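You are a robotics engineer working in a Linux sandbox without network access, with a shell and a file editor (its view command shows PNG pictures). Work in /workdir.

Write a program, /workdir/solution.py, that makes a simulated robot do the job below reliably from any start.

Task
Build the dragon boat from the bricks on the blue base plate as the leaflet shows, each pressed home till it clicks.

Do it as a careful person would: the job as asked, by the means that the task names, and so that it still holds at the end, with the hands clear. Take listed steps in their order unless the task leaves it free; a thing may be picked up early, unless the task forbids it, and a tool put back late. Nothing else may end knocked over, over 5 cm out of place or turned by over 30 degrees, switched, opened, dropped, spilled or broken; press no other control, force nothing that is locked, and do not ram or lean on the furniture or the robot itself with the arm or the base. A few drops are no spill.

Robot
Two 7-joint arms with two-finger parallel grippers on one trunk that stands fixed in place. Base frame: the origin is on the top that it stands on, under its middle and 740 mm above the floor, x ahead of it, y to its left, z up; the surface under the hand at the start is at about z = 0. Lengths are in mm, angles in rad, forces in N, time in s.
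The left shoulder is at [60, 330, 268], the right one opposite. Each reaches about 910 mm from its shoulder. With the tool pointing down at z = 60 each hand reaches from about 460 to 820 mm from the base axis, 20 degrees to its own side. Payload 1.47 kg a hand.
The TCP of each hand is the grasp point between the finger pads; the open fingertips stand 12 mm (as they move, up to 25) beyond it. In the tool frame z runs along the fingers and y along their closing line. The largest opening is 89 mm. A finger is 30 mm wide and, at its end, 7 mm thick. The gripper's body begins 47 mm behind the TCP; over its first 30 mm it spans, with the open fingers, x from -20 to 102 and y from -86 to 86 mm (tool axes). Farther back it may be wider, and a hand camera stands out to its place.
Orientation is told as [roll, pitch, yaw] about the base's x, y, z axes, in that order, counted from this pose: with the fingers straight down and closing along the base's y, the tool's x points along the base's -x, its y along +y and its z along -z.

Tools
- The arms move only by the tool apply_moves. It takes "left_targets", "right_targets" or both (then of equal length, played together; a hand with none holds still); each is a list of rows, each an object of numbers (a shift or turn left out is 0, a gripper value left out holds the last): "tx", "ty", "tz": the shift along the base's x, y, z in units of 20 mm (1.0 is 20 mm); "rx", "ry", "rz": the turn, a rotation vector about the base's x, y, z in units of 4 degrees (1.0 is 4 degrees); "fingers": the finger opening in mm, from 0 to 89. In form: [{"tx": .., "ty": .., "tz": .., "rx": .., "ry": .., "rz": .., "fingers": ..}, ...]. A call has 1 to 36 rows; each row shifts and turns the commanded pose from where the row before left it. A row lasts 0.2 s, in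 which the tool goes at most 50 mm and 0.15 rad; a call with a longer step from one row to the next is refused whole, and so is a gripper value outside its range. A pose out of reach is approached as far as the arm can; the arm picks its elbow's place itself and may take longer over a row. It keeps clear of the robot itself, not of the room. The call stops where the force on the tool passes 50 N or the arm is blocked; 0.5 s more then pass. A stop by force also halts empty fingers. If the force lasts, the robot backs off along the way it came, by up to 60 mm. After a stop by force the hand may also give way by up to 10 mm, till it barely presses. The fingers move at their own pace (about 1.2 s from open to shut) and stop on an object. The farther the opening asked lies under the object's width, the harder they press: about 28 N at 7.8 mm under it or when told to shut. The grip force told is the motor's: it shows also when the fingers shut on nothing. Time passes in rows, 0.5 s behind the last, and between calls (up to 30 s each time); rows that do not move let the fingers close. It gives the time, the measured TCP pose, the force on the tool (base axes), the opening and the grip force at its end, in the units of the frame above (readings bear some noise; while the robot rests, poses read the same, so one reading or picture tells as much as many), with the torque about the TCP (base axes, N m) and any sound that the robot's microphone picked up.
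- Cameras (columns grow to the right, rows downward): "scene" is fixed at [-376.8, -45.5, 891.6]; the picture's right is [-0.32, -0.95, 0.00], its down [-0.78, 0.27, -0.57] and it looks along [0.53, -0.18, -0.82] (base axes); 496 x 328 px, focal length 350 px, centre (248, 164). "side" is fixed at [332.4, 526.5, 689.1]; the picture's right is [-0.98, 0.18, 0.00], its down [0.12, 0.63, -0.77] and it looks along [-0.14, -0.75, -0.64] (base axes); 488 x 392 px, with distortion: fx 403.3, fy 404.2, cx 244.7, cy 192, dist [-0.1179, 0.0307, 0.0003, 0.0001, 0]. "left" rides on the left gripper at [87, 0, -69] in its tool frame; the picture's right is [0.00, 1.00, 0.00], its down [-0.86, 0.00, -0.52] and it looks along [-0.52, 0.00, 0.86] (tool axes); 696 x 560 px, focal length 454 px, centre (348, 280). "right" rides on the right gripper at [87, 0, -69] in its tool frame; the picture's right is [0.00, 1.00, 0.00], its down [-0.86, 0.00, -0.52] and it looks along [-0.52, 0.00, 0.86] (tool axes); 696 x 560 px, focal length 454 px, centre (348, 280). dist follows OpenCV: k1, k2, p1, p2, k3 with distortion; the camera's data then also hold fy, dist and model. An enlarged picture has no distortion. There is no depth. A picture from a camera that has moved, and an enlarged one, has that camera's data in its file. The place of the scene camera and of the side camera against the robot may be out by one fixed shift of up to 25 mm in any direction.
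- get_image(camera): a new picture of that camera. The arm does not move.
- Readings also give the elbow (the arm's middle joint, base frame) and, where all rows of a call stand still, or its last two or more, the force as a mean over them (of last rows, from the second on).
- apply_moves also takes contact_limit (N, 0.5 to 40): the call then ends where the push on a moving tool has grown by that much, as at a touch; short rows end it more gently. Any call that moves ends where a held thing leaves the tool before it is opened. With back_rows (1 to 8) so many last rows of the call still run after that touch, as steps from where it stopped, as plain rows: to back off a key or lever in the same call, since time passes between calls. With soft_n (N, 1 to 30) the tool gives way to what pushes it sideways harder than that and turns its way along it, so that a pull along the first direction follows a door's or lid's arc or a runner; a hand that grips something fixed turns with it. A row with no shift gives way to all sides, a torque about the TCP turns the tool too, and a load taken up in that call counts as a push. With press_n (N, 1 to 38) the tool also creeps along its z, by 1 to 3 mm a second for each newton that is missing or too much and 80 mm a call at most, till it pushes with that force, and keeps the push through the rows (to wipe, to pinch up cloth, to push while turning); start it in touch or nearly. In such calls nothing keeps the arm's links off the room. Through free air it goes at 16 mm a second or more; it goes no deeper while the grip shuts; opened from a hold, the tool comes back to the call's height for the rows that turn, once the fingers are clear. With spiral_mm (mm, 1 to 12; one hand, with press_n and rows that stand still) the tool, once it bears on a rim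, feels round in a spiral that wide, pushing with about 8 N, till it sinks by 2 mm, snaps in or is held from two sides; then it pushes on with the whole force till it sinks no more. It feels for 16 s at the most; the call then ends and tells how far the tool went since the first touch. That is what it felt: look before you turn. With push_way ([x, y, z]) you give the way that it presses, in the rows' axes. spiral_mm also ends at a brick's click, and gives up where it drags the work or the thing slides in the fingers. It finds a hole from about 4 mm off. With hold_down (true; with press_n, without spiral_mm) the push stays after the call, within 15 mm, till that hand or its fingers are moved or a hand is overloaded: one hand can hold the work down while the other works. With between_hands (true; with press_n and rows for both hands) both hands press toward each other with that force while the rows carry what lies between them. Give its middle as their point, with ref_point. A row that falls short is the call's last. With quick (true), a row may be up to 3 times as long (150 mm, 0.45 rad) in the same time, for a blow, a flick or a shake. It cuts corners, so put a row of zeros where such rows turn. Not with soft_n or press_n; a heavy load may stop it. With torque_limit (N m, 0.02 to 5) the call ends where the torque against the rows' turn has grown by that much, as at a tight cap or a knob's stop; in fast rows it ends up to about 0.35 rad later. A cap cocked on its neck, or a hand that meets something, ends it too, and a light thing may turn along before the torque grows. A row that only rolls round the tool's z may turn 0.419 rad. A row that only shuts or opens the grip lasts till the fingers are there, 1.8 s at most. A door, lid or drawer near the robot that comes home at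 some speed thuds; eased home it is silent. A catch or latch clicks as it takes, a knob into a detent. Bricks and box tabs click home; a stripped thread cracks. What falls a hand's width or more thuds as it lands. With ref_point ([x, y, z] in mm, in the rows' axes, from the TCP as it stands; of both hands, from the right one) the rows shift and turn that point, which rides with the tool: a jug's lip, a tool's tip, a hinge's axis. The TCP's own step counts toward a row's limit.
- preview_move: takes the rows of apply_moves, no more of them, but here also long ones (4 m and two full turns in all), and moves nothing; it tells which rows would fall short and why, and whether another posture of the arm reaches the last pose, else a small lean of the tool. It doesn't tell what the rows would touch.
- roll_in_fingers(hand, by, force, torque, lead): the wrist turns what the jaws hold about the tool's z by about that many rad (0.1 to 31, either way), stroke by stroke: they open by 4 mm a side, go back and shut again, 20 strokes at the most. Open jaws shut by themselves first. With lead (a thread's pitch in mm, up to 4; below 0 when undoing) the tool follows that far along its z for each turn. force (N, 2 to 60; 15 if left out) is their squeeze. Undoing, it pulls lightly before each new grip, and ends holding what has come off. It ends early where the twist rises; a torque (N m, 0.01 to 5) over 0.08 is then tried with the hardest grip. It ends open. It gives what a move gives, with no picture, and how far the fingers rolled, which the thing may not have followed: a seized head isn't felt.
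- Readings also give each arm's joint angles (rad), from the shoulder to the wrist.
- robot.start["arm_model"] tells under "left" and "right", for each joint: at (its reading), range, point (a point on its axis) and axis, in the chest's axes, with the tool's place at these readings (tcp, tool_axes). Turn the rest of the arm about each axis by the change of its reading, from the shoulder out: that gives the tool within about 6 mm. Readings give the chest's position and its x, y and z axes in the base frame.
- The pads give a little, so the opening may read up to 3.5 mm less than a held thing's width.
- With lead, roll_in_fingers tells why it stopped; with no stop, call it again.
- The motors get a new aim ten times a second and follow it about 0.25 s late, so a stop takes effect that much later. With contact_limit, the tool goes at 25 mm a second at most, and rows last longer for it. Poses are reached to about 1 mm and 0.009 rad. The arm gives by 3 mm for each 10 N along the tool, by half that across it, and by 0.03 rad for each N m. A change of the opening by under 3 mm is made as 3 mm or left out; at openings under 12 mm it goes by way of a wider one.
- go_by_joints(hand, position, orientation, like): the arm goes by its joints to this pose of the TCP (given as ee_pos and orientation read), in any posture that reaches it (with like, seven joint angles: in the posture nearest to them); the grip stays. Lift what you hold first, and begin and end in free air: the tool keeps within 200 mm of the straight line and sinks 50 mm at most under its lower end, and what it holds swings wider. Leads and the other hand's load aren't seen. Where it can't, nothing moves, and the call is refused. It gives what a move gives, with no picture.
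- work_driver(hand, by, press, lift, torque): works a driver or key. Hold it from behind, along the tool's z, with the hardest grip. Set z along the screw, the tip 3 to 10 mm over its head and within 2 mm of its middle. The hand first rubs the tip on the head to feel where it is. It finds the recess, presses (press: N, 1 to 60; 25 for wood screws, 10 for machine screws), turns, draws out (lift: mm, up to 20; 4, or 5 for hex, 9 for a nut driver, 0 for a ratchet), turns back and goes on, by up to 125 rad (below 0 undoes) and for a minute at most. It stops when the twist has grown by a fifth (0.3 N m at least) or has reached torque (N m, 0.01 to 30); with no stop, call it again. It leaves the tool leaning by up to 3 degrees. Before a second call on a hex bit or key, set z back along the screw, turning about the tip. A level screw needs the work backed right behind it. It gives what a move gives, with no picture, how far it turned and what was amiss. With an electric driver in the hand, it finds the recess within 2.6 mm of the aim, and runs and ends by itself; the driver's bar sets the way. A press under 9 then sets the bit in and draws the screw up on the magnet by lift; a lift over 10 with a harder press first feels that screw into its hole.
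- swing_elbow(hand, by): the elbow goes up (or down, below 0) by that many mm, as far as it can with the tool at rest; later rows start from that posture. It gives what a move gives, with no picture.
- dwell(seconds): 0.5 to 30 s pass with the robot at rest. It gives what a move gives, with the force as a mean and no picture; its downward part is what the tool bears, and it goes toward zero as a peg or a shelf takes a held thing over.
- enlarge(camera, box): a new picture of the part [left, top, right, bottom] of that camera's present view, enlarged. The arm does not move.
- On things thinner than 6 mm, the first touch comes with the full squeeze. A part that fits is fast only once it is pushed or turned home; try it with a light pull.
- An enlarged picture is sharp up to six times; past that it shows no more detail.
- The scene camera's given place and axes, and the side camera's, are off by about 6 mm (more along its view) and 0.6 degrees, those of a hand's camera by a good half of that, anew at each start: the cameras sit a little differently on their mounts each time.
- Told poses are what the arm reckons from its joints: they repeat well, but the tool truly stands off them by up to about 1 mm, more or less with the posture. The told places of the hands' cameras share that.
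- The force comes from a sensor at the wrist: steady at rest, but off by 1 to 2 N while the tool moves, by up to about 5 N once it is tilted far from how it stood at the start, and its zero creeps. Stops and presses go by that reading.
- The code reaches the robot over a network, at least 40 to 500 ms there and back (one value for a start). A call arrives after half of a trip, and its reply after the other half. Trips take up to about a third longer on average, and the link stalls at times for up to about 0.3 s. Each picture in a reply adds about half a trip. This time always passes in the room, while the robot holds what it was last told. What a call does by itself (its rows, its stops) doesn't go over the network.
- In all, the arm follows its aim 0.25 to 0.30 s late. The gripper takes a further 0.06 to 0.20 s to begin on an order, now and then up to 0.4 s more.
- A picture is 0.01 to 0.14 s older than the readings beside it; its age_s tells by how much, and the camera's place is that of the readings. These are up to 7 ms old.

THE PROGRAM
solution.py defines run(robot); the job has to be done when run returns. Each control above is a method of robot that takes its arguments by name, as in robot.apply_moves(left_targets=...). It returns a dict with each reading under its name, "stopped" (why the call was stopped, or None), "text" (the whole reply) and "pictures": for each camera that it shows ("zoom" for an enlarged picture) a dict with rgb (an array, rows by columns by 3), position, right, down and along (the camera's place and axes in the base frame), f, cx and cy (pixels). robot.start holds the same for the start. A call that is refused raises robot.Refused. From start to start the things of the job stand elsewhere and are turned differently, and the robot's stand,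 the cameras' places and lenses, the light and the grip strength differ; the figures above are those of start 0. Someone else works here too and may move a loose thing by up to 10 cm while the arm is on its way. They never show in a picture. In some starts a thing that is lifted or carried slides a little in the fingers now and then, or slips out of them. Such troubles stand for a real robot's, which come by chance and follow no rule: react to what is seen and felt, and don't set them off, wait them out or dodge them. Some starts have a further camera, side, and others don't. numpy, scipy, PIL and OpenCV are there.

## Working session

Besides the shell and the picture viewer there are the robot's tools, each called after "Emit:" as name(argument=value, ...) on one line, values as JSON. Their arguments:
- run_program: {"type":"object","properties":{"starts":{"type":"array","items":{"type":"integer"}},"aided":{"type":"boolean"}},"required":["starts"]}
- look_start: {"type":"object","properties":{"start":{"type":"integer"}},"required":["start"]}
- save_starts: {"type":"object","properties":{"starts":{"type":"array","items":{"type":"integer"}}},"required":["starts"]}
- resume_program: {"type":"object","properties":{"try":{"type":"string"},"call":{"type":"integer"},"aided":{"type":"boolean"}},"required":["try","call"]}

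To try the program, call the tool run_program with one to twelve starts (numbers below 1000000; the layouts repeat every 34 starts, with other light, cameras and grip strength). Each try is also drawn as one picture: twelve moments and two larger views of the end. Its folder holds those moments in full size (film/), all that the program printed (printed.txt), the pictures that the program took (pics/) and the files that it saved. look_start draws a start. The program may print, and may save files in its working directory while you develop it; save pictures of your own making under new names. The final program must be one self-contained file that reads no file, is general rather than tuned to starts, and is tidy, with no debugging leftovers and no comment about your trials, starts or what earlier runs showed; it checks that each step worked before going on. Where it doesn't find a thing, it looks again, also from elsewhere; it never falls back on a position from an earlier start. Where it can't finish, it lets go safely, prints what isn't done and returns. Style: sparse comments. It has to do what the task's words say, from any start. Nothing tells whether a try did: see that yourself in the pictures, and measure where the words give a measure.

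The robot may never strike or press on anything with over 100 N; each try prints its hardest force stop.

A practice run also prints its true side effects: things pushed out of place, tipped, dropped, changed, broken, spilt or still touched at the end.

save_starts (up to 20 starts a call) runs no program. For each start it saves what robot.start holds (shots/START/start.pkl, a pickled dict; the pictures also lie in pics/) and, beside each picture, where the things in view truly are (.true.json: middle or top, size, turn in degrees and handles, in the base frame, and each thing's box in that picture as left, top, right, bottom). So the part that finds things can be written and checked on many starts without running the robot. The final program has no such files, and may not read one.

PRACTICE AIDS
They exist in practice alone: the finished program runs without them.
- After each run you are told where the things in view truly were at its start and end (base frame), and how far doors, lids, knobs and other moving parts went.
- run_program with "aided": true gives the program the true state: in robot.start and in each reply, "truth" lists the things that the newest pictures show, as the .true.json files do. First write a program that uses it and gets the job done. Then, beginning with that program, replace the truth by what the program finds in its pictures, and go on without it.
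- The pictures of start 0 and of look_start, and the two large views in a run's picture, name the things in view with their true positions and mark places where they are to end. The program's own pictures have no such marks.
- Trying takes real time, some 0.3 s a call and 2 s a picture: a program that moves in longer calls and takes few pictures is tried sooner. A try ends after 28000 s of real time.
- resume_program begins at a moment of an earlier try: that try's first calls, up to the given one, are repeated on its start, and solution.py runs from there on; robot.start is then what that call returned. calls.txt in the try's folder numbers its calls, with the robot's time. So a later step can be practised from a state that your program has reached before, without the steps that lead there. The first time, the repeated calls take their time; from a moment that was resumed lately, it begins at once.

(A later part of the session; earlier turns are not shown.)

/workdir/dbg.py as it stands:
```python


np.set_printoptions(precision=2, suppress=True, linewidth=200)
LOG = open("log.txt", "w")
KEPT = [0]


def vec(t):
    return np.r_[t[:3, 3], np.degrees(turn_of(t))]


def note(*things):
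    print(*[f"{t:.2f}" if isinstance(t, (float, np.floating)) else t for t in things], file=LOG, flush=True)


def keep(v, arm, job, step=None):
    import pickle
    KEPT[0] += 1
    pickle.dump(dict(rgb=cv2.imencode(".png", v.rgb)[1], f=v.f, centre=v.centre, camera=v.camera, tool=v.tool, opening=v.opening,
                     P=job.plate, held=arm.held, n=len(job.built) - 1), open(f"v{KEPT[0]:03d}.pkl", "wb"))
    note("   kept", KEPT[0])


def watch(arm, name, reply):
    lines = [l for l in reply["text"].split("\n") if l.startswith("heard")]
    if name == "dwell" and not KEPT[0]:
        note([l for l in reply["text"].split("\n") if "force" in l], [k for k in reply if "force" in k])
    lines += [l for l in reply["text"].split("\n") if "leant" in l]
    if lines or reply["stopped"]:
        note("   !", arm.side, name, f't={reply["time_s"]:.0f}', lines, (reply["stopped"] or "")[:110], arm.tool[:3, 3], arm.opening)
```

```bash
cd /workdir && ls && wc -l src/*.py dbg.py e10.py && cat src/a_base.py src/b_shapes.py src/c_view.py
```

```text
a.txt
b.txt
dbg.py
dev.py
devv.py
e1.py
e10.py
e11.py
e2.py
e3.py
e4.py
e5.py
e6.py
e7.py
e8.py
e9.py
exlib.py
lg.sh
o.png
o1.txt
o2.txt
ov.py
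pics
runs
sheet.py
shots
solution.py
src
src_old1
start0
sub.py
t1.py
t10.py
t11.py
t12.py
t13.py
t14.py
t15.py
t16.py
t17.py
t18.py
t19.py
t2.py
t20.py
t21.py
t22.py
t23.py
t3.py
t4.py
t5.py
t6.py
t7.py
t8.py
t9.py
x5.py
xr.py
xw.py
   87 src/a_base.py
   84 src/b_shapes.py
  186 src/c_view.py
   64 src/d_chain.py
   98 src/e_room.py
   45 src/f_mount.py
  251 src/g_arm.py
  133 src/h_model.py
   96 src/k_scene.py
   48 src/l_search.py
  110 src/m_plan.py
  294 src/n_build.py
   30 dbg.py
   65 e10.py
 1591 total
"""Build the brick dragon boat on the blue base plate."""
from collections import Counter

import cv2
import numpy as np
from scipy.spatial import ConvexHull
from scipy.spatial.transform import Rotation

PITCH, TALL, PLATE_TALL = 16.0, 19.2, 6.4
STUD_TALL, STUD_R, BORE_R, PLAY, BEVEL, LIP = 4.2, 4.65, 2.95, 0.1, 0.15, 3.4
DOWN = np.diag([-1.0, 1.0, -1.0])
X, Y, Z = np.eye(3)


class Trouble(Exception):
    """A step did not work out."""


class Blocked(Trouble):
    """The arm could not go where it was sent."""


def turn(vector):
    return Rotation.from_rotvec(vector).as_matrix()


def turn_of(matrix):
    return Rotation.from_matrix(matrix[:3, :3]).as_rotvec()


def pose(position=(0, 0, 0), axes=None):
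    result = np.eye(4)
    result[:3, 3] = position
    if axes is not None:
        result[:3, :3] = axes
    return result


def flat(x, y, z=0.0, yaw=0.0):
    return pose((x, y, z), turn(Z * yaw))


def inverse(t):
    return pose(-t[:3, :3].T @ t[:3, 3], t[:3, :3].T)


def carry(t, points):
    return np.asarray(points) @ t[:3, :3].T + t[:3, 3]


def shifted(t, by):
    return pose(t[:3, 3] + by, t[:3, :3])


def yaw_of(t):
    return np.arctan2(t[1, 0], t[0, 0])


def tilt_of(t):
    return np.arccos(np.clip(t[2, 2], -1, 1))


def norm(v):
    return np.linalg.norm(v, axis=-1)


def unit(v):
    return v / np.maximum(norm(v), 1e-9)[..., None]


def wrap(angle, period=2 * np.pi):
    return (angle + period / 2) % period - period / 2


def grid(*axes):
    return np.stack(np.meshgrid(*axes, indexing="ij"), -1).reshape(-1, len(axes))


def span(half, step):
    return np.arange(-round(half / step), round(half / step) + 1) * float(step)


def circle(count):
    angles = (np.arange(count) + 0.5) * 2 * np.pi / count
    return np.c_[np.cos(angles), np.sin(angles), 0 * angles]


class Shape:
    """A convex body with studs; the origin is the middle of its underside."""

    def __init__(self, colour, nx, ny, form="box", tall=TALL):
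        self.colour, self.form, self.tall = colour, form, tall
        self.half = np.array([nx, ny]) * PITCH / 2 - PLAY
        self.symmetry = 1 if form == "slope" else 4 if nx == ny else 2
        a, b = self.half
        if form == "round":
            rim = circle(40) * a
            self.corners = np.r_[rim, rim + Z * tall]
        else:
            side = [(-a, 0), (a, 0), (-a, tall)]
            side += [(0, tall), (a, LIP)] if form == "slope" else [(a, tall)]
            self.corners = np.array([(x, y, z) for x, z in side for y in (-b, b)], float)
        self.cells = grid(np.arange(nx) - (nx - 1) / 2, np.arange(ny) - (ny - 1) / 2, [0]) * PITCH
        self.studs = self.cells[:ny if form == "slope" else None] + Z * (tall + STUD_TALL)
        self.outline = np.r_[self.corners, (self.studs[:, None] + circle(8) * STUD_R).reshape(-1, 3)]
        self.middle = Z * tall / 2
        hull = ConvexHull(self.corners)
        self.planes = np.unique(hull.equations.round(5), axis=0)
        self._sample_edges(hull)

    def _sample_edges(self, hull):
        """Each sample: point, tangent, the normals of its two faces, and its bright side if known."""
        rows = []
        for i, (face, beside) in enumerate(zip(hull.simplices, hull.neighbors)):
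            for k, j in enumerate(beside):
                n1, n2 = hull.equations[i, :3], hull.equations[j, :3]
                if j < i or n1 @ n2 > 0.9999:
                    continue
                start, end = self.corners[np.delete(face, k)] - (n1 + n2) * BEVEL * (1 - n1 @ n2)
                count = max(1, int(norm(end - start) / 2))
                rows += [(start + (end - start) * (s + 0.5) / count, unit(end - start), n1, n2, 0 * Z)
                         for s in range(count)]
        for stud in self.studs:
            for out in circle(12 if len(self.studs) > 20 else 24):
                along = np.cross(Z, out)
                rows += [(stud + out * STUD_R, along, Z, Z, -out), (stud + out * BORE_R, along, Z, Z, out)]
        self.samples = np.array(rows)

    def hides(self, points, eye, margin):
        """Which points (own frame) lie behind the body or a stud, seen from eye."""
        hidden = ray_hits(self.planes, points, eye, margin)
        top = self.studs[0, 2]
        if eye[2] > top:
            for level in (top, top - STUD_TALL / 2):
                share = (level - points[:, 2]) / np.maximum(eye[2] - points[:, 2], 1e-6)
                at = (points + (eye - points) * share[:, None])[:, :2]
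                first, last = self.studs[0, :2], self.studs[-1, :2]
                nearest = np.clip(first + np.round((at - first) / PITCH) * PITCH, first, last)
                hidden |= (points[:, 2] < level - 0.5) & (norm(at - nearest) < STUD_R + 0.6)
        return hidden


def ray_hits(planes, points, eye, margin=0.0):
    """Which lines from points to eye pass through the convex solid, grown by margin."""
    start = points @ planes[:, :3].T + planes[:, 3] - margin
    rate = planes[:, :3] @ eye + planes[:, 3] - margin - start
    rate = np.where(np.abs(rate) < 1e-9, 1e-9, rate)
    cross = -start / rate
    enter = np.where(rate < 0, cross, 0).max(1).clip(0)
    leave = np.where(rate > 0, cross, 1).min(1).clip(None, 1)
    return enter < leave


def box_planes(low, high):
    return np.c_[np.r_[np.eye(3), -np.eye(3)], np.r_[-np.array(high, float), low]]


PLATE = Shape("blue", 12, 6, tall=PLATE_TALL)
SHAPES = {
    "red two-by-four": Shape("red", 4, 2),
    "red two-by-three": Shape("red", 3, 2),
    "yellow round": Shape("yellow", 2, 2, "round"),
    "brown one-by-six": Shape("brown", 6, 1),
    "green slope": Shape("green", 2, 2, "slope"),
    "green two-by-two": Shape("green", 2, 2),
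    "green two-by-three": Shape("green", 3, 2),
    "orange slope": Shape("orange", 2, 2, "slope"),
    "white round": Shape("white", 1, 1, "round"),
}


def tip_reach(opening):
    """How far the fingertips stand beyond the TCP."""
    return np.sqrt(55.0 ** 2 - (opening / 2 - 9) ** 2) - 30.0


def finger_solids(opening):
    """Boxes in the tool frame that cover what the fingers hide from the hand's camera."""
    inner, tip = opening / 2, tip_reach(opening)
    boxes = [((-16, inner, -60), (16, inner + 8, tip + 0.5)), ((-16, inner + 5, -60), (16, inner + 15, tip - 13)),
             ((-16, inner + 5, -60), (16, inner + 40, tip - 34))]
    mirrored = [((lo[0], -hi[1], lo[2]), (hi[0], -lo[1], hi[2])) for lo, hi in boxes]
    return [box_planes(lo, hi) for lo, hi in boxes + mirrored]


class View:
    """A picture with its camera's pose, the hand that took it, and the blocks that screen parts of it."""

    def __init__(self, picture, camera, tool, opening):
        self.rgb, self.camera, self.tool, self.opening = picture["rgb"], camera, tool, opening
        self.f, self.centre = picture["f"], np.array([picture["cx"], picture["cy"]]) - 0.5
        self.size = np.array(self.rgb.shape[1::-1])
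        self.eye = camera[:3, 3]
        self.screens, self._tones = [], {}

    def tones(self, blur):
        if blur not in self._tones:
            self._tones[blur] = cv2.GaussianBlur(self.rgb.astype(np.float32), (0, 0), blur)
        return self._tones[blur]

    def local(self, points):
        return (points - self.eye) @ self.camera[:3, :3]

    def project(self, points):
        local = self.local(np.asarray(points, float))
        return local[..., :2] / np.maximum(local[..., 2:], 1e-3) * self.f + self.centre

    def scale(self, point):
        """Pixels for each millimetre at a point."""
        return self.f / max(self.local(point)[2], 1.0)

    def on_level(self, pixels, z):
        flat_rays = (np.asarray(pixels, float) - self.centre) / self.f
        rays = flat_rays @ self.camera[:3, :2].T + self.camera[:3, 2]
        return self.eye + rays * (z - self.eye[2]) / np.minimum(rays[..., 2:], -1e-3)

    def shows(self, points, border=4, margin=0.0):
        """Which points are inside the picture, and behind neither a finger nor a screen."""
        pixels = self.project(points)
        seen = ((pixels > border) & (pixels < self.size - 1 - border)).all(1) & (self.local(points)[:, 2] > 20)
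        solids = [(self.tool, planes, 0.3 + margin / 6) for planes in finger_solids(self.opening)]
        for frame, half, radius in self.screens:
            half = half + [radius, radius, 0]
            solids.append((frame, box_planes(-half, half), margin))
        for frame, planes, grown in solids:
            back = inverse(frame)
            seen[seen] = ~ray_hits(planes, carry(back, points[seen]), carry(back, self.eye), grown)
        return seen


def sample(image, pixels):
    pixels = np.ascontiguousarray(pixels, np.float32)
    return cv2.remap(image, pixels, None, cv2.INTER_LINEAR, borderMode=cv2.BORDER_REPLICATE)


LUMA = np.array([0.35, 0.45, 0.2], np.float32)


def visible_edges(view, parts, frame, others=(), near=None):
    """Edge samples of parts [(shape, pose in frame)] that the view shows: point, tangent, bright side."""
    placed = [(shape, frame @ at) for shape, at in parts]
    found = []
    for index, (shape, at) in enumerate(placed):
        rows = shape.samples @ at[:3, :3].T
        points = rows[:, 0] + at[:3, 3]
        sight = unit(view.eye - points)
        facing = np.einsum("nkj,nj->nk", rows[:, 2:4], sight)
        ring = norm(rows[:, 4]) > 0
        smooth = ((rows[:, 2] * rows[:, 3]).sum(1) > 0.95) & ~ring
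        keep = np.where(smooth, facing.prod(1) < 0, facing.max(1) > 0.2) & view.shows(points)
        if near is not None:
            keep &= norm(points - near[0]) < near[1]
        points, rows = points[keep], rows[keep]
        for k, (other, where) in enumerate(placed + list(others)):
            back = inverse(where)
            seen = ~other.hides(carry(back, points), carry(back, view.eye), -0.45 if k == index else 0.5)
            points, rows = points[seen], rows[seen]
        found.append(np.stack([points, rows[:, 1], rows[:, 4] * (shape.colour != "white")], 1))
    return np.concatenate(found)


def edge_normals(view, edges):
    """Pixels of the samples, and picture normals that point to the bright side where it is known."""
    pixels = view.project(edges[:, 0])
    along = unit(view.project(edges[:, 0] + 0.05 * edges[:, 1]) - pixels)
    normals = along[:, ::-1] * [1, -1]
    bright = ((view.project(edges[:, 0] + 0.05 * edges[:, 2]) - pixels) * normals).sum(1)
    return pixels, normals * np.where(bright < 0, -1, 1)[:, None], norm(edges[:, 2]) > 0


def edge_strength(view, pixels, normals, ring, blur, one_level=False):
    """Step in tone across each sample; pixels and normals are (samples, trials, 2)."""
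    tones, reach = view.tones(blur), max(0.8, blur)
    ahead, behind = sample(tones, pixels + normals * reach), sample(tones, pixels - normals * reach)
    level = (ahead + behind) @ LUMA / 2 + 25
    step = np.where(ring[:, None], (ahead - behind) @ LUMA, np.sqrt((ahead - behind) ** 2 @ LUMA))
    return step / (level.mean(1, keepdims=True) if one_level else level)


def sweep(view, parts, frame, moves, others=(), near=None, blur_mm=0.5):
    """The best of frame @ move over all moves, with its edge score."""
    edges = visible_edges(view, parts, frame, others, near)
    if len(edges) < 12:
        return frame, -1.0
    edges = edges[::len(edges) // 500 + 1]
    _, normals, ring = edge_normals(view, edges)
    blur = round(float(np.clip(blur_mm * view.scale(edges[:, 0].mean(0)), 0.7, 5)), 1)
    local = carry(inverse(frame), edges[:, 0])
    scores = []
    for first in range(0, len(moves), 1000):
        trials = frame @ moves[first:first + 1000]
        pixels = view.project((trials[:, :3, :3] @ local.T + trials[:, :3, 3:]).transpose(2, 0, 1))
        strength = edge_strength(view, pixels, normals[:, None], ring, blur)
        scores.append(np.tanh(strength / 0.15).mean(0))
    scores = np.concatenate(scores)
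    return frame @ moves[scores.argmax()], float(scores.max())


def moves_of(shifts=((0, 0, 0),), turns=((0, 0, 0),), about=(0, 0, 0)):
    """All pairs of a shift and a turn about a point, as poses."""
    shifts, axes = np.asarray(shifts, float), Rotation.from_rotvec(np.asarray(turns, float)).as_matrix()
    result = np.tile(np.eye(4), (len(shifts), len(axes), 1, 1))
    result[:, :, :3, :3] = axes
    result[:, :, :3, 3] = shifts[:, None] + about - axes @ np.asarray(about, float)
    return result.reshape(-1, 4, 4)


def find_edges(view, edges, reach):
    """For each sample: picture normal, distance to the edge along it, and a weight."""
    pixels, normals, ring = edge_normals(view, edges)
    offsets = span(reach, 0.5)
    trials = pixels[:, None] + normals[:, None] * offsets[:, None]
    strength = edge_strength(view, trials, normals[:, None], ring, 0.7, one_level=True)
    peak = (strength[:, 1:-1] >= strength[:, :-2]) & (strength[:, 1:-1] > strength[:, 2:])
    best = (strength[:, 1:-1] * peak * np.exp(-0.8 * (offsets[1:-1] / reach) ** 2)).argmax(1)
    rows = np.arange(len(edges))
    before, top, after = (strength[rows, best + k] for k in range(3))
    between = (after - before) / np.maximum(4 * top - 2 * before - 2 * after, 1e-6)
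    weight = np.clip((top - 0.015) / 0.08, 0, 1) * peak[rows, best]
    return normals, offsets[best + 1] + 0.5 * np.clip(between, -0.5, 0.5), weight


def pixel_rates(view, points, normals):
    """How fast each pixel moves along its normal as its point moves."""
    local = view.local(points)
    rates = np.c_[normals, -(normals * local[:, :2]).sum(1) / local[:, 2]] * (view.f / local[:, 2:])
    return rates @ view.camera[:3, :3].T


def refine(view, parts, frame, slack, others=(), near=None, prior=None, reaches=(1.2, 0.8, 0.6, 0.5, 0.5)):
    """Fit frame to the picture's edges; slack is the trust in prior, along and about its own axes.

    Gives the frame, the share of edges that agree, and their number.
    """
    prior = frame if prior is None else prior
    stiffness = np.diag(1 / np.asarray(slack, float) ** 2)
    agree = np.zeros(0)
    for reach_mm in reaches:
        edges = visible_edges(view, parts, frame, others, near)
        if len(edges) < 12:
            return frame, 0.0, len(edges)
        reach = max(2.0, reach_mm * view.scale(edges[:, 0].mean(0)))
        normals, misses, weight = find_edges(view, edges, reach)
        rates = pixel_rates(view, edges[:, 0], normals)
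        arms = edges[:, 0] - frame[:3, 3]
        jacobian = np.c_[rates @ prior[:3, :3], np.cross(arms, rates) @ prior[:3, :3]]
        drift = np.r_[frame[:3, 3] - prior[:3, 3], turn_of(frame @ inverse(prior))].reshape(2, 3) @ prior[:3, :3]
        step = np.zeros(6)
        for width in (0.6, 0.4, 0.3, 0.25):
            robust = weight / (1 + ((misses - jacobian @ step) / (width * reach)) ** 2) ** 2
            weighted = jacobian.T * robust
            step = np.linalg.solve(weighted @ jacobian + stiffness, weighted @ misses - stiffness @ drift.ravel())
        frame = pose(frame[:3, 3] + prior[:3, :3] @ step[:3], turn(prior[:3, :3] @ step[3:]) @ frame[:3, :3])
        agree = (weight > 0.2) & (np.abs(misses - jacobian @ step) < max(0.8, 0.35 * reach))
    return frame, float(agree.mean()), len(agree)
```

```bash
cd /workdir && cat src/d_chain.py src/e_room.py src/f_mount.py src/g_arm.py
```

```text
class Chain:
    """The kinematics of one arm, for many postures at once."""

    def __init__(self, model, chest):
        self.at = np.array(model["at"], float)
        self.low, self.high = np.array(model["range"], float).T
        self.points = carry(chest, model["point"])
        self.axes = unit(np.array(model["axis"], float) @ chest[:3, :3].T)
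        self.tool = chest @ pose(model["tcp"], Rotation.from_matrix(np.array(model["tool_axes"]).T).as_matrix())
        self.shoulder = self.points[0]
        self.cross = np.array([np.cross(axis, np.eye(3)).T for axis in self.axes])

    def links(self, postures):
        """How each link has moved from where the model tells it: (postures, 7, 4, 4)."""
        angles = (postures - self.at)[..., None, None]
        axes = np.eye(3) + np.sin(angles) * self.cross + (1 - np.cos(angles)) * (self.cross @ self.cross)
        result = np.tile(np.eye(4), (len(postures), 7, 1, 1))
        result[..., :3, :3] = axes
        result[..., :3, 3] = self.points - (axes @ self.points[..., None])[..., 0]
        for joint in range(1, 7):
            result[:, joint] = result[:, joint - 1] @ result[:, joint]
        return result

    def tools(self, postures):
        return self.links(postures)[:, 6] @ self.tool

    def solve(self, goals, seeds, rounds=22):
        """Postures near the seeds that bring the tool to the goals, and which of them do."""
        postures = np.array(seeds, float)
        free = self.high - self.low > 6
        for left in range(rounds, -1, -1):
            links = self.links(postures)
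            tools = links[:, 6] @ self.tool
            spins = Rotation.from_matrix(goals[:, :3, :3] @ tools[:, :3, :3].transpose(0, 2, 1)).as_rotvec()
            errors = np.c_[(goals - tools)[:, :3, 3] / 300, spins]
            if not left or norm(errors).max() < 1e-3:
                break
            axes = (links[..., :3, :3] @ self.axes[..., None])[..., 0]
            points = (links[..., :3, :3] @ self.points[..., None])[..., 0] + links[..., :3, 3]
            rates = np.concatenate([np.cross(axes, tools[:, None, :3, 3] - points) / 300, axes], 2)
            pull = np.linalg.solve(rates.transpose(0, 2, 1) @ rates + 2e-3 * np.eye(6), errors[..., None])
            steps = (rates @ pull)[..., 0]
            postures += steps / np.maximum(1, np.abs(steps).max(1, keepdims=True) / 0.5)
            postures = np.where(free, postures, postures.clip(self.low + 0.05, self.high - 0.05))
        inside = ((postures > self.low + 0.04) & (postures < self.high - 0.04)).all(1)
        return postures, (norm(errors) < 4e-3) & inside

    def reach(self, goals, twists=(0, -0.6, 0.6)):
        """For each goal and each twist of the elbow: a posture, and whether it gets there."""
        goals = np.repeat(goals, len(twists), 0)
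        wrists = goals[:, :3, 3] - 250 * goals[:, :3, 2] - self.shoulder
        bend = np.clip((700 - norm(wrists)) / 500, 0, 1)
        seeds = np.zeros((len(goals), 7))
        seeds[:, 2] = np.resize(twists, len(goals))
        seeds[:, 0] = np.arctan2(wrists[:, 1], wrists[:, 0]) * self.axes[0, 2] - seeds[:, 2]
        seeds[:, 1], seeds[:, 3], seeds[:, 5] = 0.9 - 1.2 * bend, 1.1 + 1.6 * bend, 1.1
        between = self.tools(seeds)[:, :3, :3].transpose(0, 2, 1) @ goals[:, :3, :3]
        seeds[:, 6] = np.arctan2(between[:, 1, 0], between[:, 0, 0]) * np.sign(self.axes[6] @ self.tool[:3, 2])
        postures, _ = self.solve(goals, seeds)
        postures[:, ::2] = wrap(postures[:, ::2])
        postures, good = self.solve(goals, postures, 0)
        return postures.reshape(-1, len(twists), 7), good.reshape(-1, len(twists))


def block(frame, low, high, radius=0.0):
    """An obstacle: a box whose outline is grown by radius round its z."""
    low, high = np.array(low, float), np.array(high, float)
    return frame @ pose((low + high) / 2), (high - low) / 2, radius


def rod(start, end, radius, cap=0.7):
    along = unit(np.subtract(end, start))
    side = unit(np.cross(along, X if abs(along[0]) < 0.9 else Y))
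    frame = pose(start, np.c_[side, np.cross(along, side), along])
    return block(frame, -Z * radius * cap, Z * (norm(np.subtract(end, start)) + radius * cap), radius)


def part_blocks(shape, at, exact=False):
    """A brick as obstacles: one hull, or its body and each stud."""
    half, radius = (np.zeros(2), shape.half[0]) if shape.form == "round" else (shape.half, 0.0)
    blocks = [block(at, np.r_[-half, 0], np.r_[half, shape.tall + (0 if exact else STUD_TALL)], radius)]
    return blocks + [block(at, stud - Z * STUD_TALL, stud, STUD_R) for stud in shape.studs if exact]


def gaps(spheres, blocks, most=60.0):
    """For each set of spheres (sets, spheres, 4): the gap to the nearest obstacle."""
    flat_spheres = spheres.reshape(-1, 4).astype(np.float32)
    result = np.full(len(flat_spheres), most, np.float32)
    lows, highs = (flat_spheres[:, :3].T + sign * (flat_spheres[:, 3] + most) for sign in (-1, 1))
    for frame, half, radius in blocks:
        extent = np.abs(frame[:3, :3]) @ (half + [radius, radius, 0])
        near = (lows < (frame[:3, 3] + extent)[:, None]) & (highs > (frame[:3, 3] - extent)[:, None])
        near = np.flatnonzero(near[0] & near[1] & near[2])
        if len(near):
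            out = np.abs((flat_spheres[near, :3] - frame[:3, 3]) @ frame[:3, :3]) - half
            across = norm(out[:, :2].clip(0)) + out[:, :2].max(1).clip(None, 0) - radius
            gap = np.hypot(across.clip(0), out[:, 2].clip(0)) + np.maximum(across, out[:, 2]).clip(None, 0)
            result[near] = np.minimum(result[near], gap - flat_spheres[near, 3])
    return result.reshape(spheres.shape[:2]).min(1)


def beads(start, end, radius):
    """Spheres (x, y, z, radius) that fill a rod."""
    count = int(np.ceil(norm(np.subtract(end, start)) / radius * 1.2)) + 1
    return np.linspace(np.r_[start, radius], np.r_[end, radius], count)


def link_rods(chain):
    """The arm's links as rods: the link, both ends and the radius. The two arms are mirror images."""
    shoulder, _, upper, elbow, wrist, _, flange = chain.points
    axes = chain.axes * -np.sign(shoulder[1])
    forearm = axes[4] * np.sign(axes[4] @ (wrist - elbow))
    knee = wrist - forearm * (forearm @ (wrist - elbow))
    crown = flange - chain.tool[:3, 2] * 97
    middle = shoulder + 0.45 * (upper - shoulder)
    return [
        (1, shoulder, shoulder + 85 * axes[1], 50),
        (1, shoulder + 85 * axes[1], middle + 75 * axes[1], 50),
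        (2, middle, upper, 48),
        (2, elbow, elbow - 60 * axes[3], 52),
        (3, elbow - 60 * axes[3], knee + 70 * forearm - 45 * axes[3], 48),
        (4, knee + 55 * forearm, wrist - 110 * forearm, 50),
        (4, wrist - 110 * forearm - 12 * axes[5], wrist - 38 * axes[5], 48),
        (5, wrist + 15 * axes[5], crown, 46),
        (5, crown, flange, 43),
    ]


def hand_spheres(opening):
    """Spheres round the fingers, the gripper's body and the camera, in the tool frame."""
    inner, tip = opening / 2, tip_reach(opening)
    fingers = [(x, inner + 3.3, tip - z, 4.2) for x in (-11.8, -4, 4, 11.8) for z in (4.2, 11)]
    fingers += [(x, inner + 6, tip - z, 8.5) for x in (-7.5, 7.5) for z in (21, 32)]
    half = np.r_[fingers, beads((0, inner + 12, tip - 46), (0, 40 + 0.68 * inner, tip - 70), 16),
                 [(0, 32, -68, 23), (12, 20, -88, 32), (-8, 20, -88, 32), (0, 16, -122, 40)]]
    extras = [(0, 0, -68, 23), (92, 0, -78, 23), (-42, 0, -100, 24)]
    return np.r_[half, half * [1, -1, 1, 1], extras, beads((72, 0, -98), (45, 0, -118), 12)]


def carry_spheres(frames, spheres):
    """Spheres moved by frames (sets, 1 or spheres, 4, 4)."""
    middles = (frames[..., :3, :3] @ spheres[:, :3, None])[..., 0] + frames[..., :3, 3]
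    return np.concatenate([middles, np.broadcast_to(spheres[:, 3:], middles.shape[:2] + (1,))], 2)


HOME = np.eye(4)
MAST = [block(HOME, (0, 0, 0), (0, 0, 45), 51), block(HOME, (0, 0, 0), (0, 0, 80), 42),
        block(HOME, (-115, -34, 75), (78, 34, 118)), rod((0, 0, 105), (-135, -28, 700), 25, 0),
        block(HOME, (-215, -120, 640), (-45, 80, 900))]
TABLE = block(HOME, (-2000, -2000, -200), (2000, 2000, 0))


OWN_MARGIN, OTHER_MARGIN = 30.0, 55.0


def stand_blocks(shoulder, margin=0.0):
    """An arm's column with its foot and plug."""
    foot = flat(*shoulder[:2])
    return [block(foot, (0, 0, 0), (0, 0, 300 + margin), 52 + margin), block(foot, (0, 0, 0), (0, 0, 12), 65),
            block(foot, (-92, -32, 0), (0, 32, 55))]
def finger_edges(opening):
    """Samples of the fingers' outline in the tool frame: point, tangent, bright side."""
    tip, inner = tip_reach(opening), opening / 2
    rows = []
    for side in (1, -1):
        rows += [((16, side * (inner + 6.7), tip - z), Z, side * Y) for z in np.linspace(4, 11, 8)]
        rows += [((16, side * (inner + y), tip - 3.0), Y, Z) for y in np.linspace(3.2, 6, 8)]
        rows += [((x, side * inner, tip - 1.5), X, -side * Y) for x in np.linspace(-10, 10, 8)]
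        rows += [((-14.75, side * inner, tip - z), Z, -side * Y) for z in np.linspace(5, 22, 8)]
    return np.array(rows, float)


def fit_mount(shots, mount):
    """The camera's pose in the tool frame, from pictures of the fingers, and how well it fits."""
    def views_from(camera):
        return [View(picture, camera, np.eye(4), opening) for picture, opening in shots]

    outlines = [finger_edges(opening) for _, opening in shots]
    shifts = grid(span(9, 0.6), span(9, 0.6), span(9, 1.5)) @ mount[:3, :3].T
    scores = 0
    for view, edges in zip(views_from(mount), outlines):
        _, normals, ring = edge_normals(view, edges)
        pixels = view.project(edges[:, :1] - shifts)
        scores = scores + np.tanh(edge_strength(view, pixels, normals[:, None], ring, 2.0) / 0.5).mean(0)
    fitted = shifted(mount, shifts[scores.argmax()])
    stiffness = np.diag(1 / np.array([6, 6, 6, 0.002, 0.002, 0.002]) ** 2)
    for reach in (6, 4, 3, 2, 2):
        jacobian, misses, weight = [], [], []
        for view, edges in zip(views_from(fitted), outlines):
            normals, miss, trust = find_edges(view, edges, reach)
            rates = pixel_rates(view, edges[:, 0], normals)
            jacobian.append(-np.c_[rates, np.cross(edges[:, 0] - view.eye, rates)])
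            misses.append(miss)
            weight.append(trust)
        jacobian, misses, weight = map(np.concatenate, (jacobian, misses, weight))
        weighted = jacobian.T * weight / (1 + (2 * misses / reach) ** 2)
        drift = np.r_[fitted[:3, 3] - mount[:3, 3], turn_of(fitted @ inverse(mount))]
        step = np.linalg.solve(weighted @ jacobian + stiffness, weighted @ misses - stiffness @ drift)
        fitted = pose(fitted[:3, 3] + step[:3], turn(step[3:]) @ fitted[:3, :3])
    return fitted, float(((weight > 0.3) & (np.abs(misses) < 1.2)).mean())


def camera_of(picture):
    axes = np.c_[picture["right"], picture["down"], picture["along"]]
    return pose(picture["position"], Rotation.from_matrix(axes).as_matrix())


SWING = np.array([12, 12, 8, 10, 4, 4, 2])


class Arm:
    """One arm with its gripper and camera; both arms share the readings and the count of sounds."""

    def __init__(self, robot, side, readings, heard):
        self.robot, self.side, self.readings, self.heard = robot, side, readings, heard
        chest = pose(readings["chest position"], np.array(readings["chest axes"]).T)
        self.chain = Chain(readings["arm_model"][side], chest)
        self.rods = link_rods(self.chain)
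        strings = [beads(*ends) for _, *ends in self.rods]
        self.spheres = np.concatenate(strings)
        self.riders = np.repeat([link for link, *_ in self.rods], [len(string) for string in strings])
        self.rest = np.array([0.2 * np.sign(self.chain.shoulder[1] * self.chain.axes[0, 2]), -0.2, 0, 0.9, 0, 2.0, 0])
        self.aim = self.tool
        self.blank = readings["pictures"][side]
        self.mount = self.told_mount = inverse(self.tool) @ camera_of(self.blank)
        self.load = self.held = self.width = None

    def read(self, name):
        return np.array(self.readings[f"{self.side}_{name}"], float)

    @property
    def tool(self):
        return pose(self.read("ee_pos"), Rotation.from_euler("xyz", self.read("orientation")).as_matrix() @ DOWN)

    @property
    def offset(self):
        return self.tool[:3, 3] - self.aim[:3, 3]

    @property
    def opening(self):
        return float(self.read("opening"))

    @property
    def joints(self):
        return self.read("joint angles")

    def call(self, name, **arguments):
        try:
            reply = getattr(self.robot, name)(**arguments)
        except self.robot.Refused as refusal:
            self.aim = self.tool
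            raise Blocked(f"the robot refused a move: {refusal}") from None
        self.readings.update({key: value for key, value in reply.items() if key != "pictures"})
        watch(self, name, reply)
        for line in reply["text"].split("\n"):
            if line.startswith("heard"):
                self.heard.update({sound: line.count(sound) for sound in ("click", "pop")})
        if self.load is not None and self.opening < self.width - 4.5:
            self.aim, self.load = self.tool, None
            raise Trouble("the brick slipped out of the fingers")
        return reply

    def play(self, rows, **options):
        """Tells whether the rows ran to their end."""
        for first in range(0, len(rows), 36):
            if self.call("apply_moves", **{f"{self.side}_targets": rows[first:first + 36]}, **options)["stopped"]:
                self.aim = self.tool
                return False
        return True

    def rows(self, goals, step):
        found = []
        for goal in goals:
            shift, spin = goal[:3, 3] - self.aim[:3, 3], turn_of(goal @ inverse(self.aim))
            count = int(max(1, np.ceil(norm(shift) / step), np.ceil(norm(spin) / 0.12)))
            values = np.r_[shift / 20, np.degrees(spin) / 4] / count
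            found += [dict(zip(("tx", "ty", "tz", "rx", "ry", "rz"), values.tolist())) for _ in range(count)]
            self.aim = goal
        return found

    def move(self, *goals, step=25.0):
        """Go straight through poses of the tool, in free air."""
        far = norm(goals[-1][:3, 3] - self.aim[:3, 3]) > 2
        if not self.play(self.rows(goals, step)) or norm(self.offset) > 8:
            self.aim = self.tool
            raise Blocked("the hand did not get there")
        self.aim = shifted(self.aim, 0.4 * far * self.offset)

    def feel(self, goal, limit, step=8.0):
        """Go toward a pose; tells whether the hand got there without a touch."""
        return self.play(self.rows([goal], step), contact_limit=limit)

    def shift(self, by):
        self.move(shifted(self.aim, by))

    def nudge(self, goal):
        """A small move against something; gives the upward force on the tool."""
        if not self.play(self.rows([goal], 1.5)):
            raise Blocked("the hand was stopped")
        return self.read("ft_force")[2]

    def sink(self, by):
        return self.nudge(shifted(self.aim, -Z * by))

    def weigh(self):
        self.call("dwell", seconds=1.5)
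        return self.read("ft_force")[2]

    def grip(self, opening):
        self.play([{"fingers": float(np.clip(opening, 0, 89))}, {}])

    def release(self, opening):
        self.load = None
        self.grip(opening)

    def look(self, around=None):
        """A picture from the hand; with points given, enlarged to hold them."""
        if around is None:
            picture = self.call("get_image", camera=self.side)["pictures"][self.side]
        else:
            plain = self.view_from(self.tool)
            pixels = plain.project(around).clip(0, plain.size)
            half = np.minimum(np.maximum(np.ptp(pixels, axis=0), plain.size / 6), plain.size) / 2
            middle = np.clip((pixels.min(0) + pixels.max(0)) / 2, half, plain.size - half)
            box = np.r_[middle - half, middle + half].astype(int).tolist()
            picture = self.call("enlarge", camera=self.side, box=box)["pictures"]["zoom"]
        tool = camera_of(picture) @ inverse(self.told_mount)
        return View(picture, tool @ self.mount, tool, self.opening)

    def view_from(self, tool, opening=None):
        """The geometry of a picture that would be taken at a pose of the tool."""
        return View(self.blank, tool @ self.mount, tool, self.opening if opening is None else opening)

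    def calibrate(self):
        """Find how the camera truly sits, from the look of the fingers."""
        shots = []
        for opening in (45, 89):
            self.grip(opening)
            shots.append((self.call("get_image", camera=self.side)["pictures"][self.side], self.opening))
        fitted, agreement = fit_mount(shots, self.told_mount)
        if agreement > 0.7:
            self.mount = fitted
        return agreement > 0.7

    def blocks(self, posture, margin=OTHER_MARGIN):
        """The arm in a posture, as obstacles from the shoulder to the hand."""
        links = self.chain.links(posture[None])[0]
        tool = links[6] @ self.chain.tool
        rods = [rod(*carry(links[link], ends), radius + margin, 0.8) for link, *ends, radius in self.rods]
        return rods + [block(tool, (-40, -60, -165), (90, 60, 30 + margin), 25 + margin)]

    def lookouts(self):
        """Postures in which the camera looks down from high up."""
        swing, lift, bend, pitch = grid(span(2.8, 0.35), [-0.7, -0.3, 0.1, 0.45], [1.0, 1.35, 1.7], [0.15, 0.55, 0.95]).T
        still = 0 * swing
        postures = np.c_[swing, lift, still, bend, still, np.pi - pitch - lift - bend, still]
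        heights = (self.chain.tools(postures) @ self.mount)[:, 2, 3]
        inside = ((postures > self.chain.low + 0.06) & (postures < self.chain.high - 0.06)).all(1)
        return postures[inside & (heights > 570) & (heights < 800)]

    def clearance(self, postures, blocks, opening, loaded=False):
        """For each posture: the gap from the arm to the obstacles and to itself."""
        links = self.chain.links(postures)
        hand = hand_spheres(opening)
        if loaded and self.load is not None:
            cells = self.load.shape.cells + self.load.shape.middle
            hand = np.r_[hand, np.c_[carry(self.held, cells), np.full(len(cells), 11.5)]]
        spheres = np.concatenate([carry_spheres(links[:, self.riders], self.spheres),
                                  carry_spheres(links[:, 6:] @ self.chain.tool, hand)], 1)
        riders = np.r_[self.riders, np.full(len(hand), 6)]
        upper, outer = spheres[:, riders < 3][:, :-4], spheres[:, riders > 4]
        outer = outer[:, outer[0, :, 3] > 20]
        own = norm(upper[:, :, None, :3] - outer[:, None, :, :3]) - upper[:, :, None, 3] - outer[:, None, :, 3]
        stand = gaps(spheres[:, riders > 5], stand_blocks(self.chain.shoulder, OWN_MARGIN))
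        stand = np.minimum(stand, gaps(spheres[:, riders > 3], stand_blocks(self.chain.shoulder)))
        return np.minimum.reduce([gaps(spheres, blocks), stand, own.min((1, 2)) + 8])

    def route(self, goal, blocks):
        """Postures through which the arm gets to the goal with room to spare, or None."""
        def room(postures):
            return self.clearance(postures, blocks + [TABLE], self.opening, loaded=True)

        def toward(first, last):
            """How far the arm gets on the line between two postures."""
            line = np.linspace(first, last, int(np.abs((last - first) * SWING).sum()) + 3)
            wanted = np.minimum(20, (least + 2 * norm((line[:, None] - ends) * SWING)).min(1))
            blocked = np.flatnonzero(room(line) < wanted)
            return (line[max(0, blocked[0] - 2)], False) if len(blocked) else (last, True)

        def grow(tree, target):
            nearest = min(tree, key=lambda path: norm((path[-1] - target) * SWING))
            reached, arrived = toward(nearest[-1], target)
            tree.append(nearest + [reached])
            return tree[-1], arrived

        ends = np.array([self.joints, goal])
        least = room(ends) - 2
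        trees, random = [[[ends[0]]], [[ends[1]]]], np.random.default_rng(0)
        for count in range(1200):
            near, far = trees[count % 2], trees[1 - count % 2]
            target = near[0][0]
            if count:
                target = target + random.uniform(-0.5, 1) * (far[0][0] - target)
                target += random.normal(0, 1, 7) * [1, 1, 0.7, 1, 0.4, 0.8, 1.5] * min(1.0, 0.2 + count / 100)
            if count > 30 and count % 4 < 2:
                target = near[0][0] + random.choice([0, 0, random.random()]) * (far[0][0] - near[0][0])
                lift, bend, pitch = random.uniform([-1.3, 0.6, -0.6], [0.1, 3.0, 0.5])
                target[1:6] = lift, 0, bend, 0, np.pi - lift - bend - pitch
            out, _ = grow(near, target.clip(self.chain.low + 0.05, self.chain.high - 0.05))
            back, arrived = grow(far, out[-1])
            if arrived:
                path, short = (out + back[::-1])[::1 - 2 * (count % 2)], [ends[0]]
                while path:
                    last = next((k for k in range(len(path) - 1, 0, -1) if toward(short[-1], path[k])[1]), 0)
                    short, path = short + [path[last]], path[last + 1:]
                return short[1:]
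        return None

    def travel(self, goal, blocks):
        """Go by the joints to a posture."""
        route = self.route(goal, blocks)
        if route is None:
            raise Blocked("there is no free way for the arm")
        last = self.joints
        for via in route:
            pieces = int(np.abs(via - last)[:6].max() / 0.9) + 1
            for posture in np.linspace(last, via, pieces + 1)[1:]:
                tool = self.chain.tools(posture[None])[0]
                angles = Rotation.from_matrix(tool[:3, :3] @ DOWN).as_euler("xyz")
                reply = self.call("go_by_joints", hand=self.side, position=tool[:3, 3].tolist(),
                                  orientation=angles.tolist(), like=posture.tolist())
                self.aim = self.tool if reply["stopped"] else tool
                if reply["stopped"]:
                    raise Blocked(f"the arm was stopped on its way: {reply['stopped']}")
            last = via

    def approaches(self, tools, blocks, opening, back, twists=(0, -0.6, 0.6)):
        """For each pose of the tool: the cost of coming in along the fingers, and the posture to begin in."""
        postures, good = self.chain.reach(tools, twists)
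        postures, good = postures.reshape(-1, 7), good.ravel()
        goals = np.repeat(tools, len(twists), 0)
        gap, margin = np.full(len(goals), 60.0), np.full(len(goals), 1.0)
        for distance in (0, 0.15 * back, 0.5 * back, back):
            live = np.flatnonzero(good)
            if not len(live):
                break
            postures[live], good[live] = self.chain.solve(goals[live] @ pose(-Z * distance), postures[live])
            gap[live] = np.minimum(gap[live], self.clearance(postures[live], blocks, opening))
            limits = np.minimum(postures[live] - self.chain.low, self.chain.high - postures[live])
            margin[live] = np.minimum(margin[live], np.minimum(limits.min(1), postures[live, 3] - 0.45))
            good &= (gap > 0.3) & (margin > 0.05)
        cost = 3 * np.exp(-gap.clip(0) / 8) + 3 * np.exp(-margin.clip(0) / 0.12) + 0.4 * np.abs(postures[:, 2])
        cost += 3 * (np.abs(postures[:, 0] + postures[:, 2]) - 1.6).clip(0)
        cost = np.where(good, cost, np.inf).reshape(len(tools), -1)
        best = cost.argmin(1) + np.arange(len(tools)) * len(twists)
        return cost.min(1), postures[best]
```

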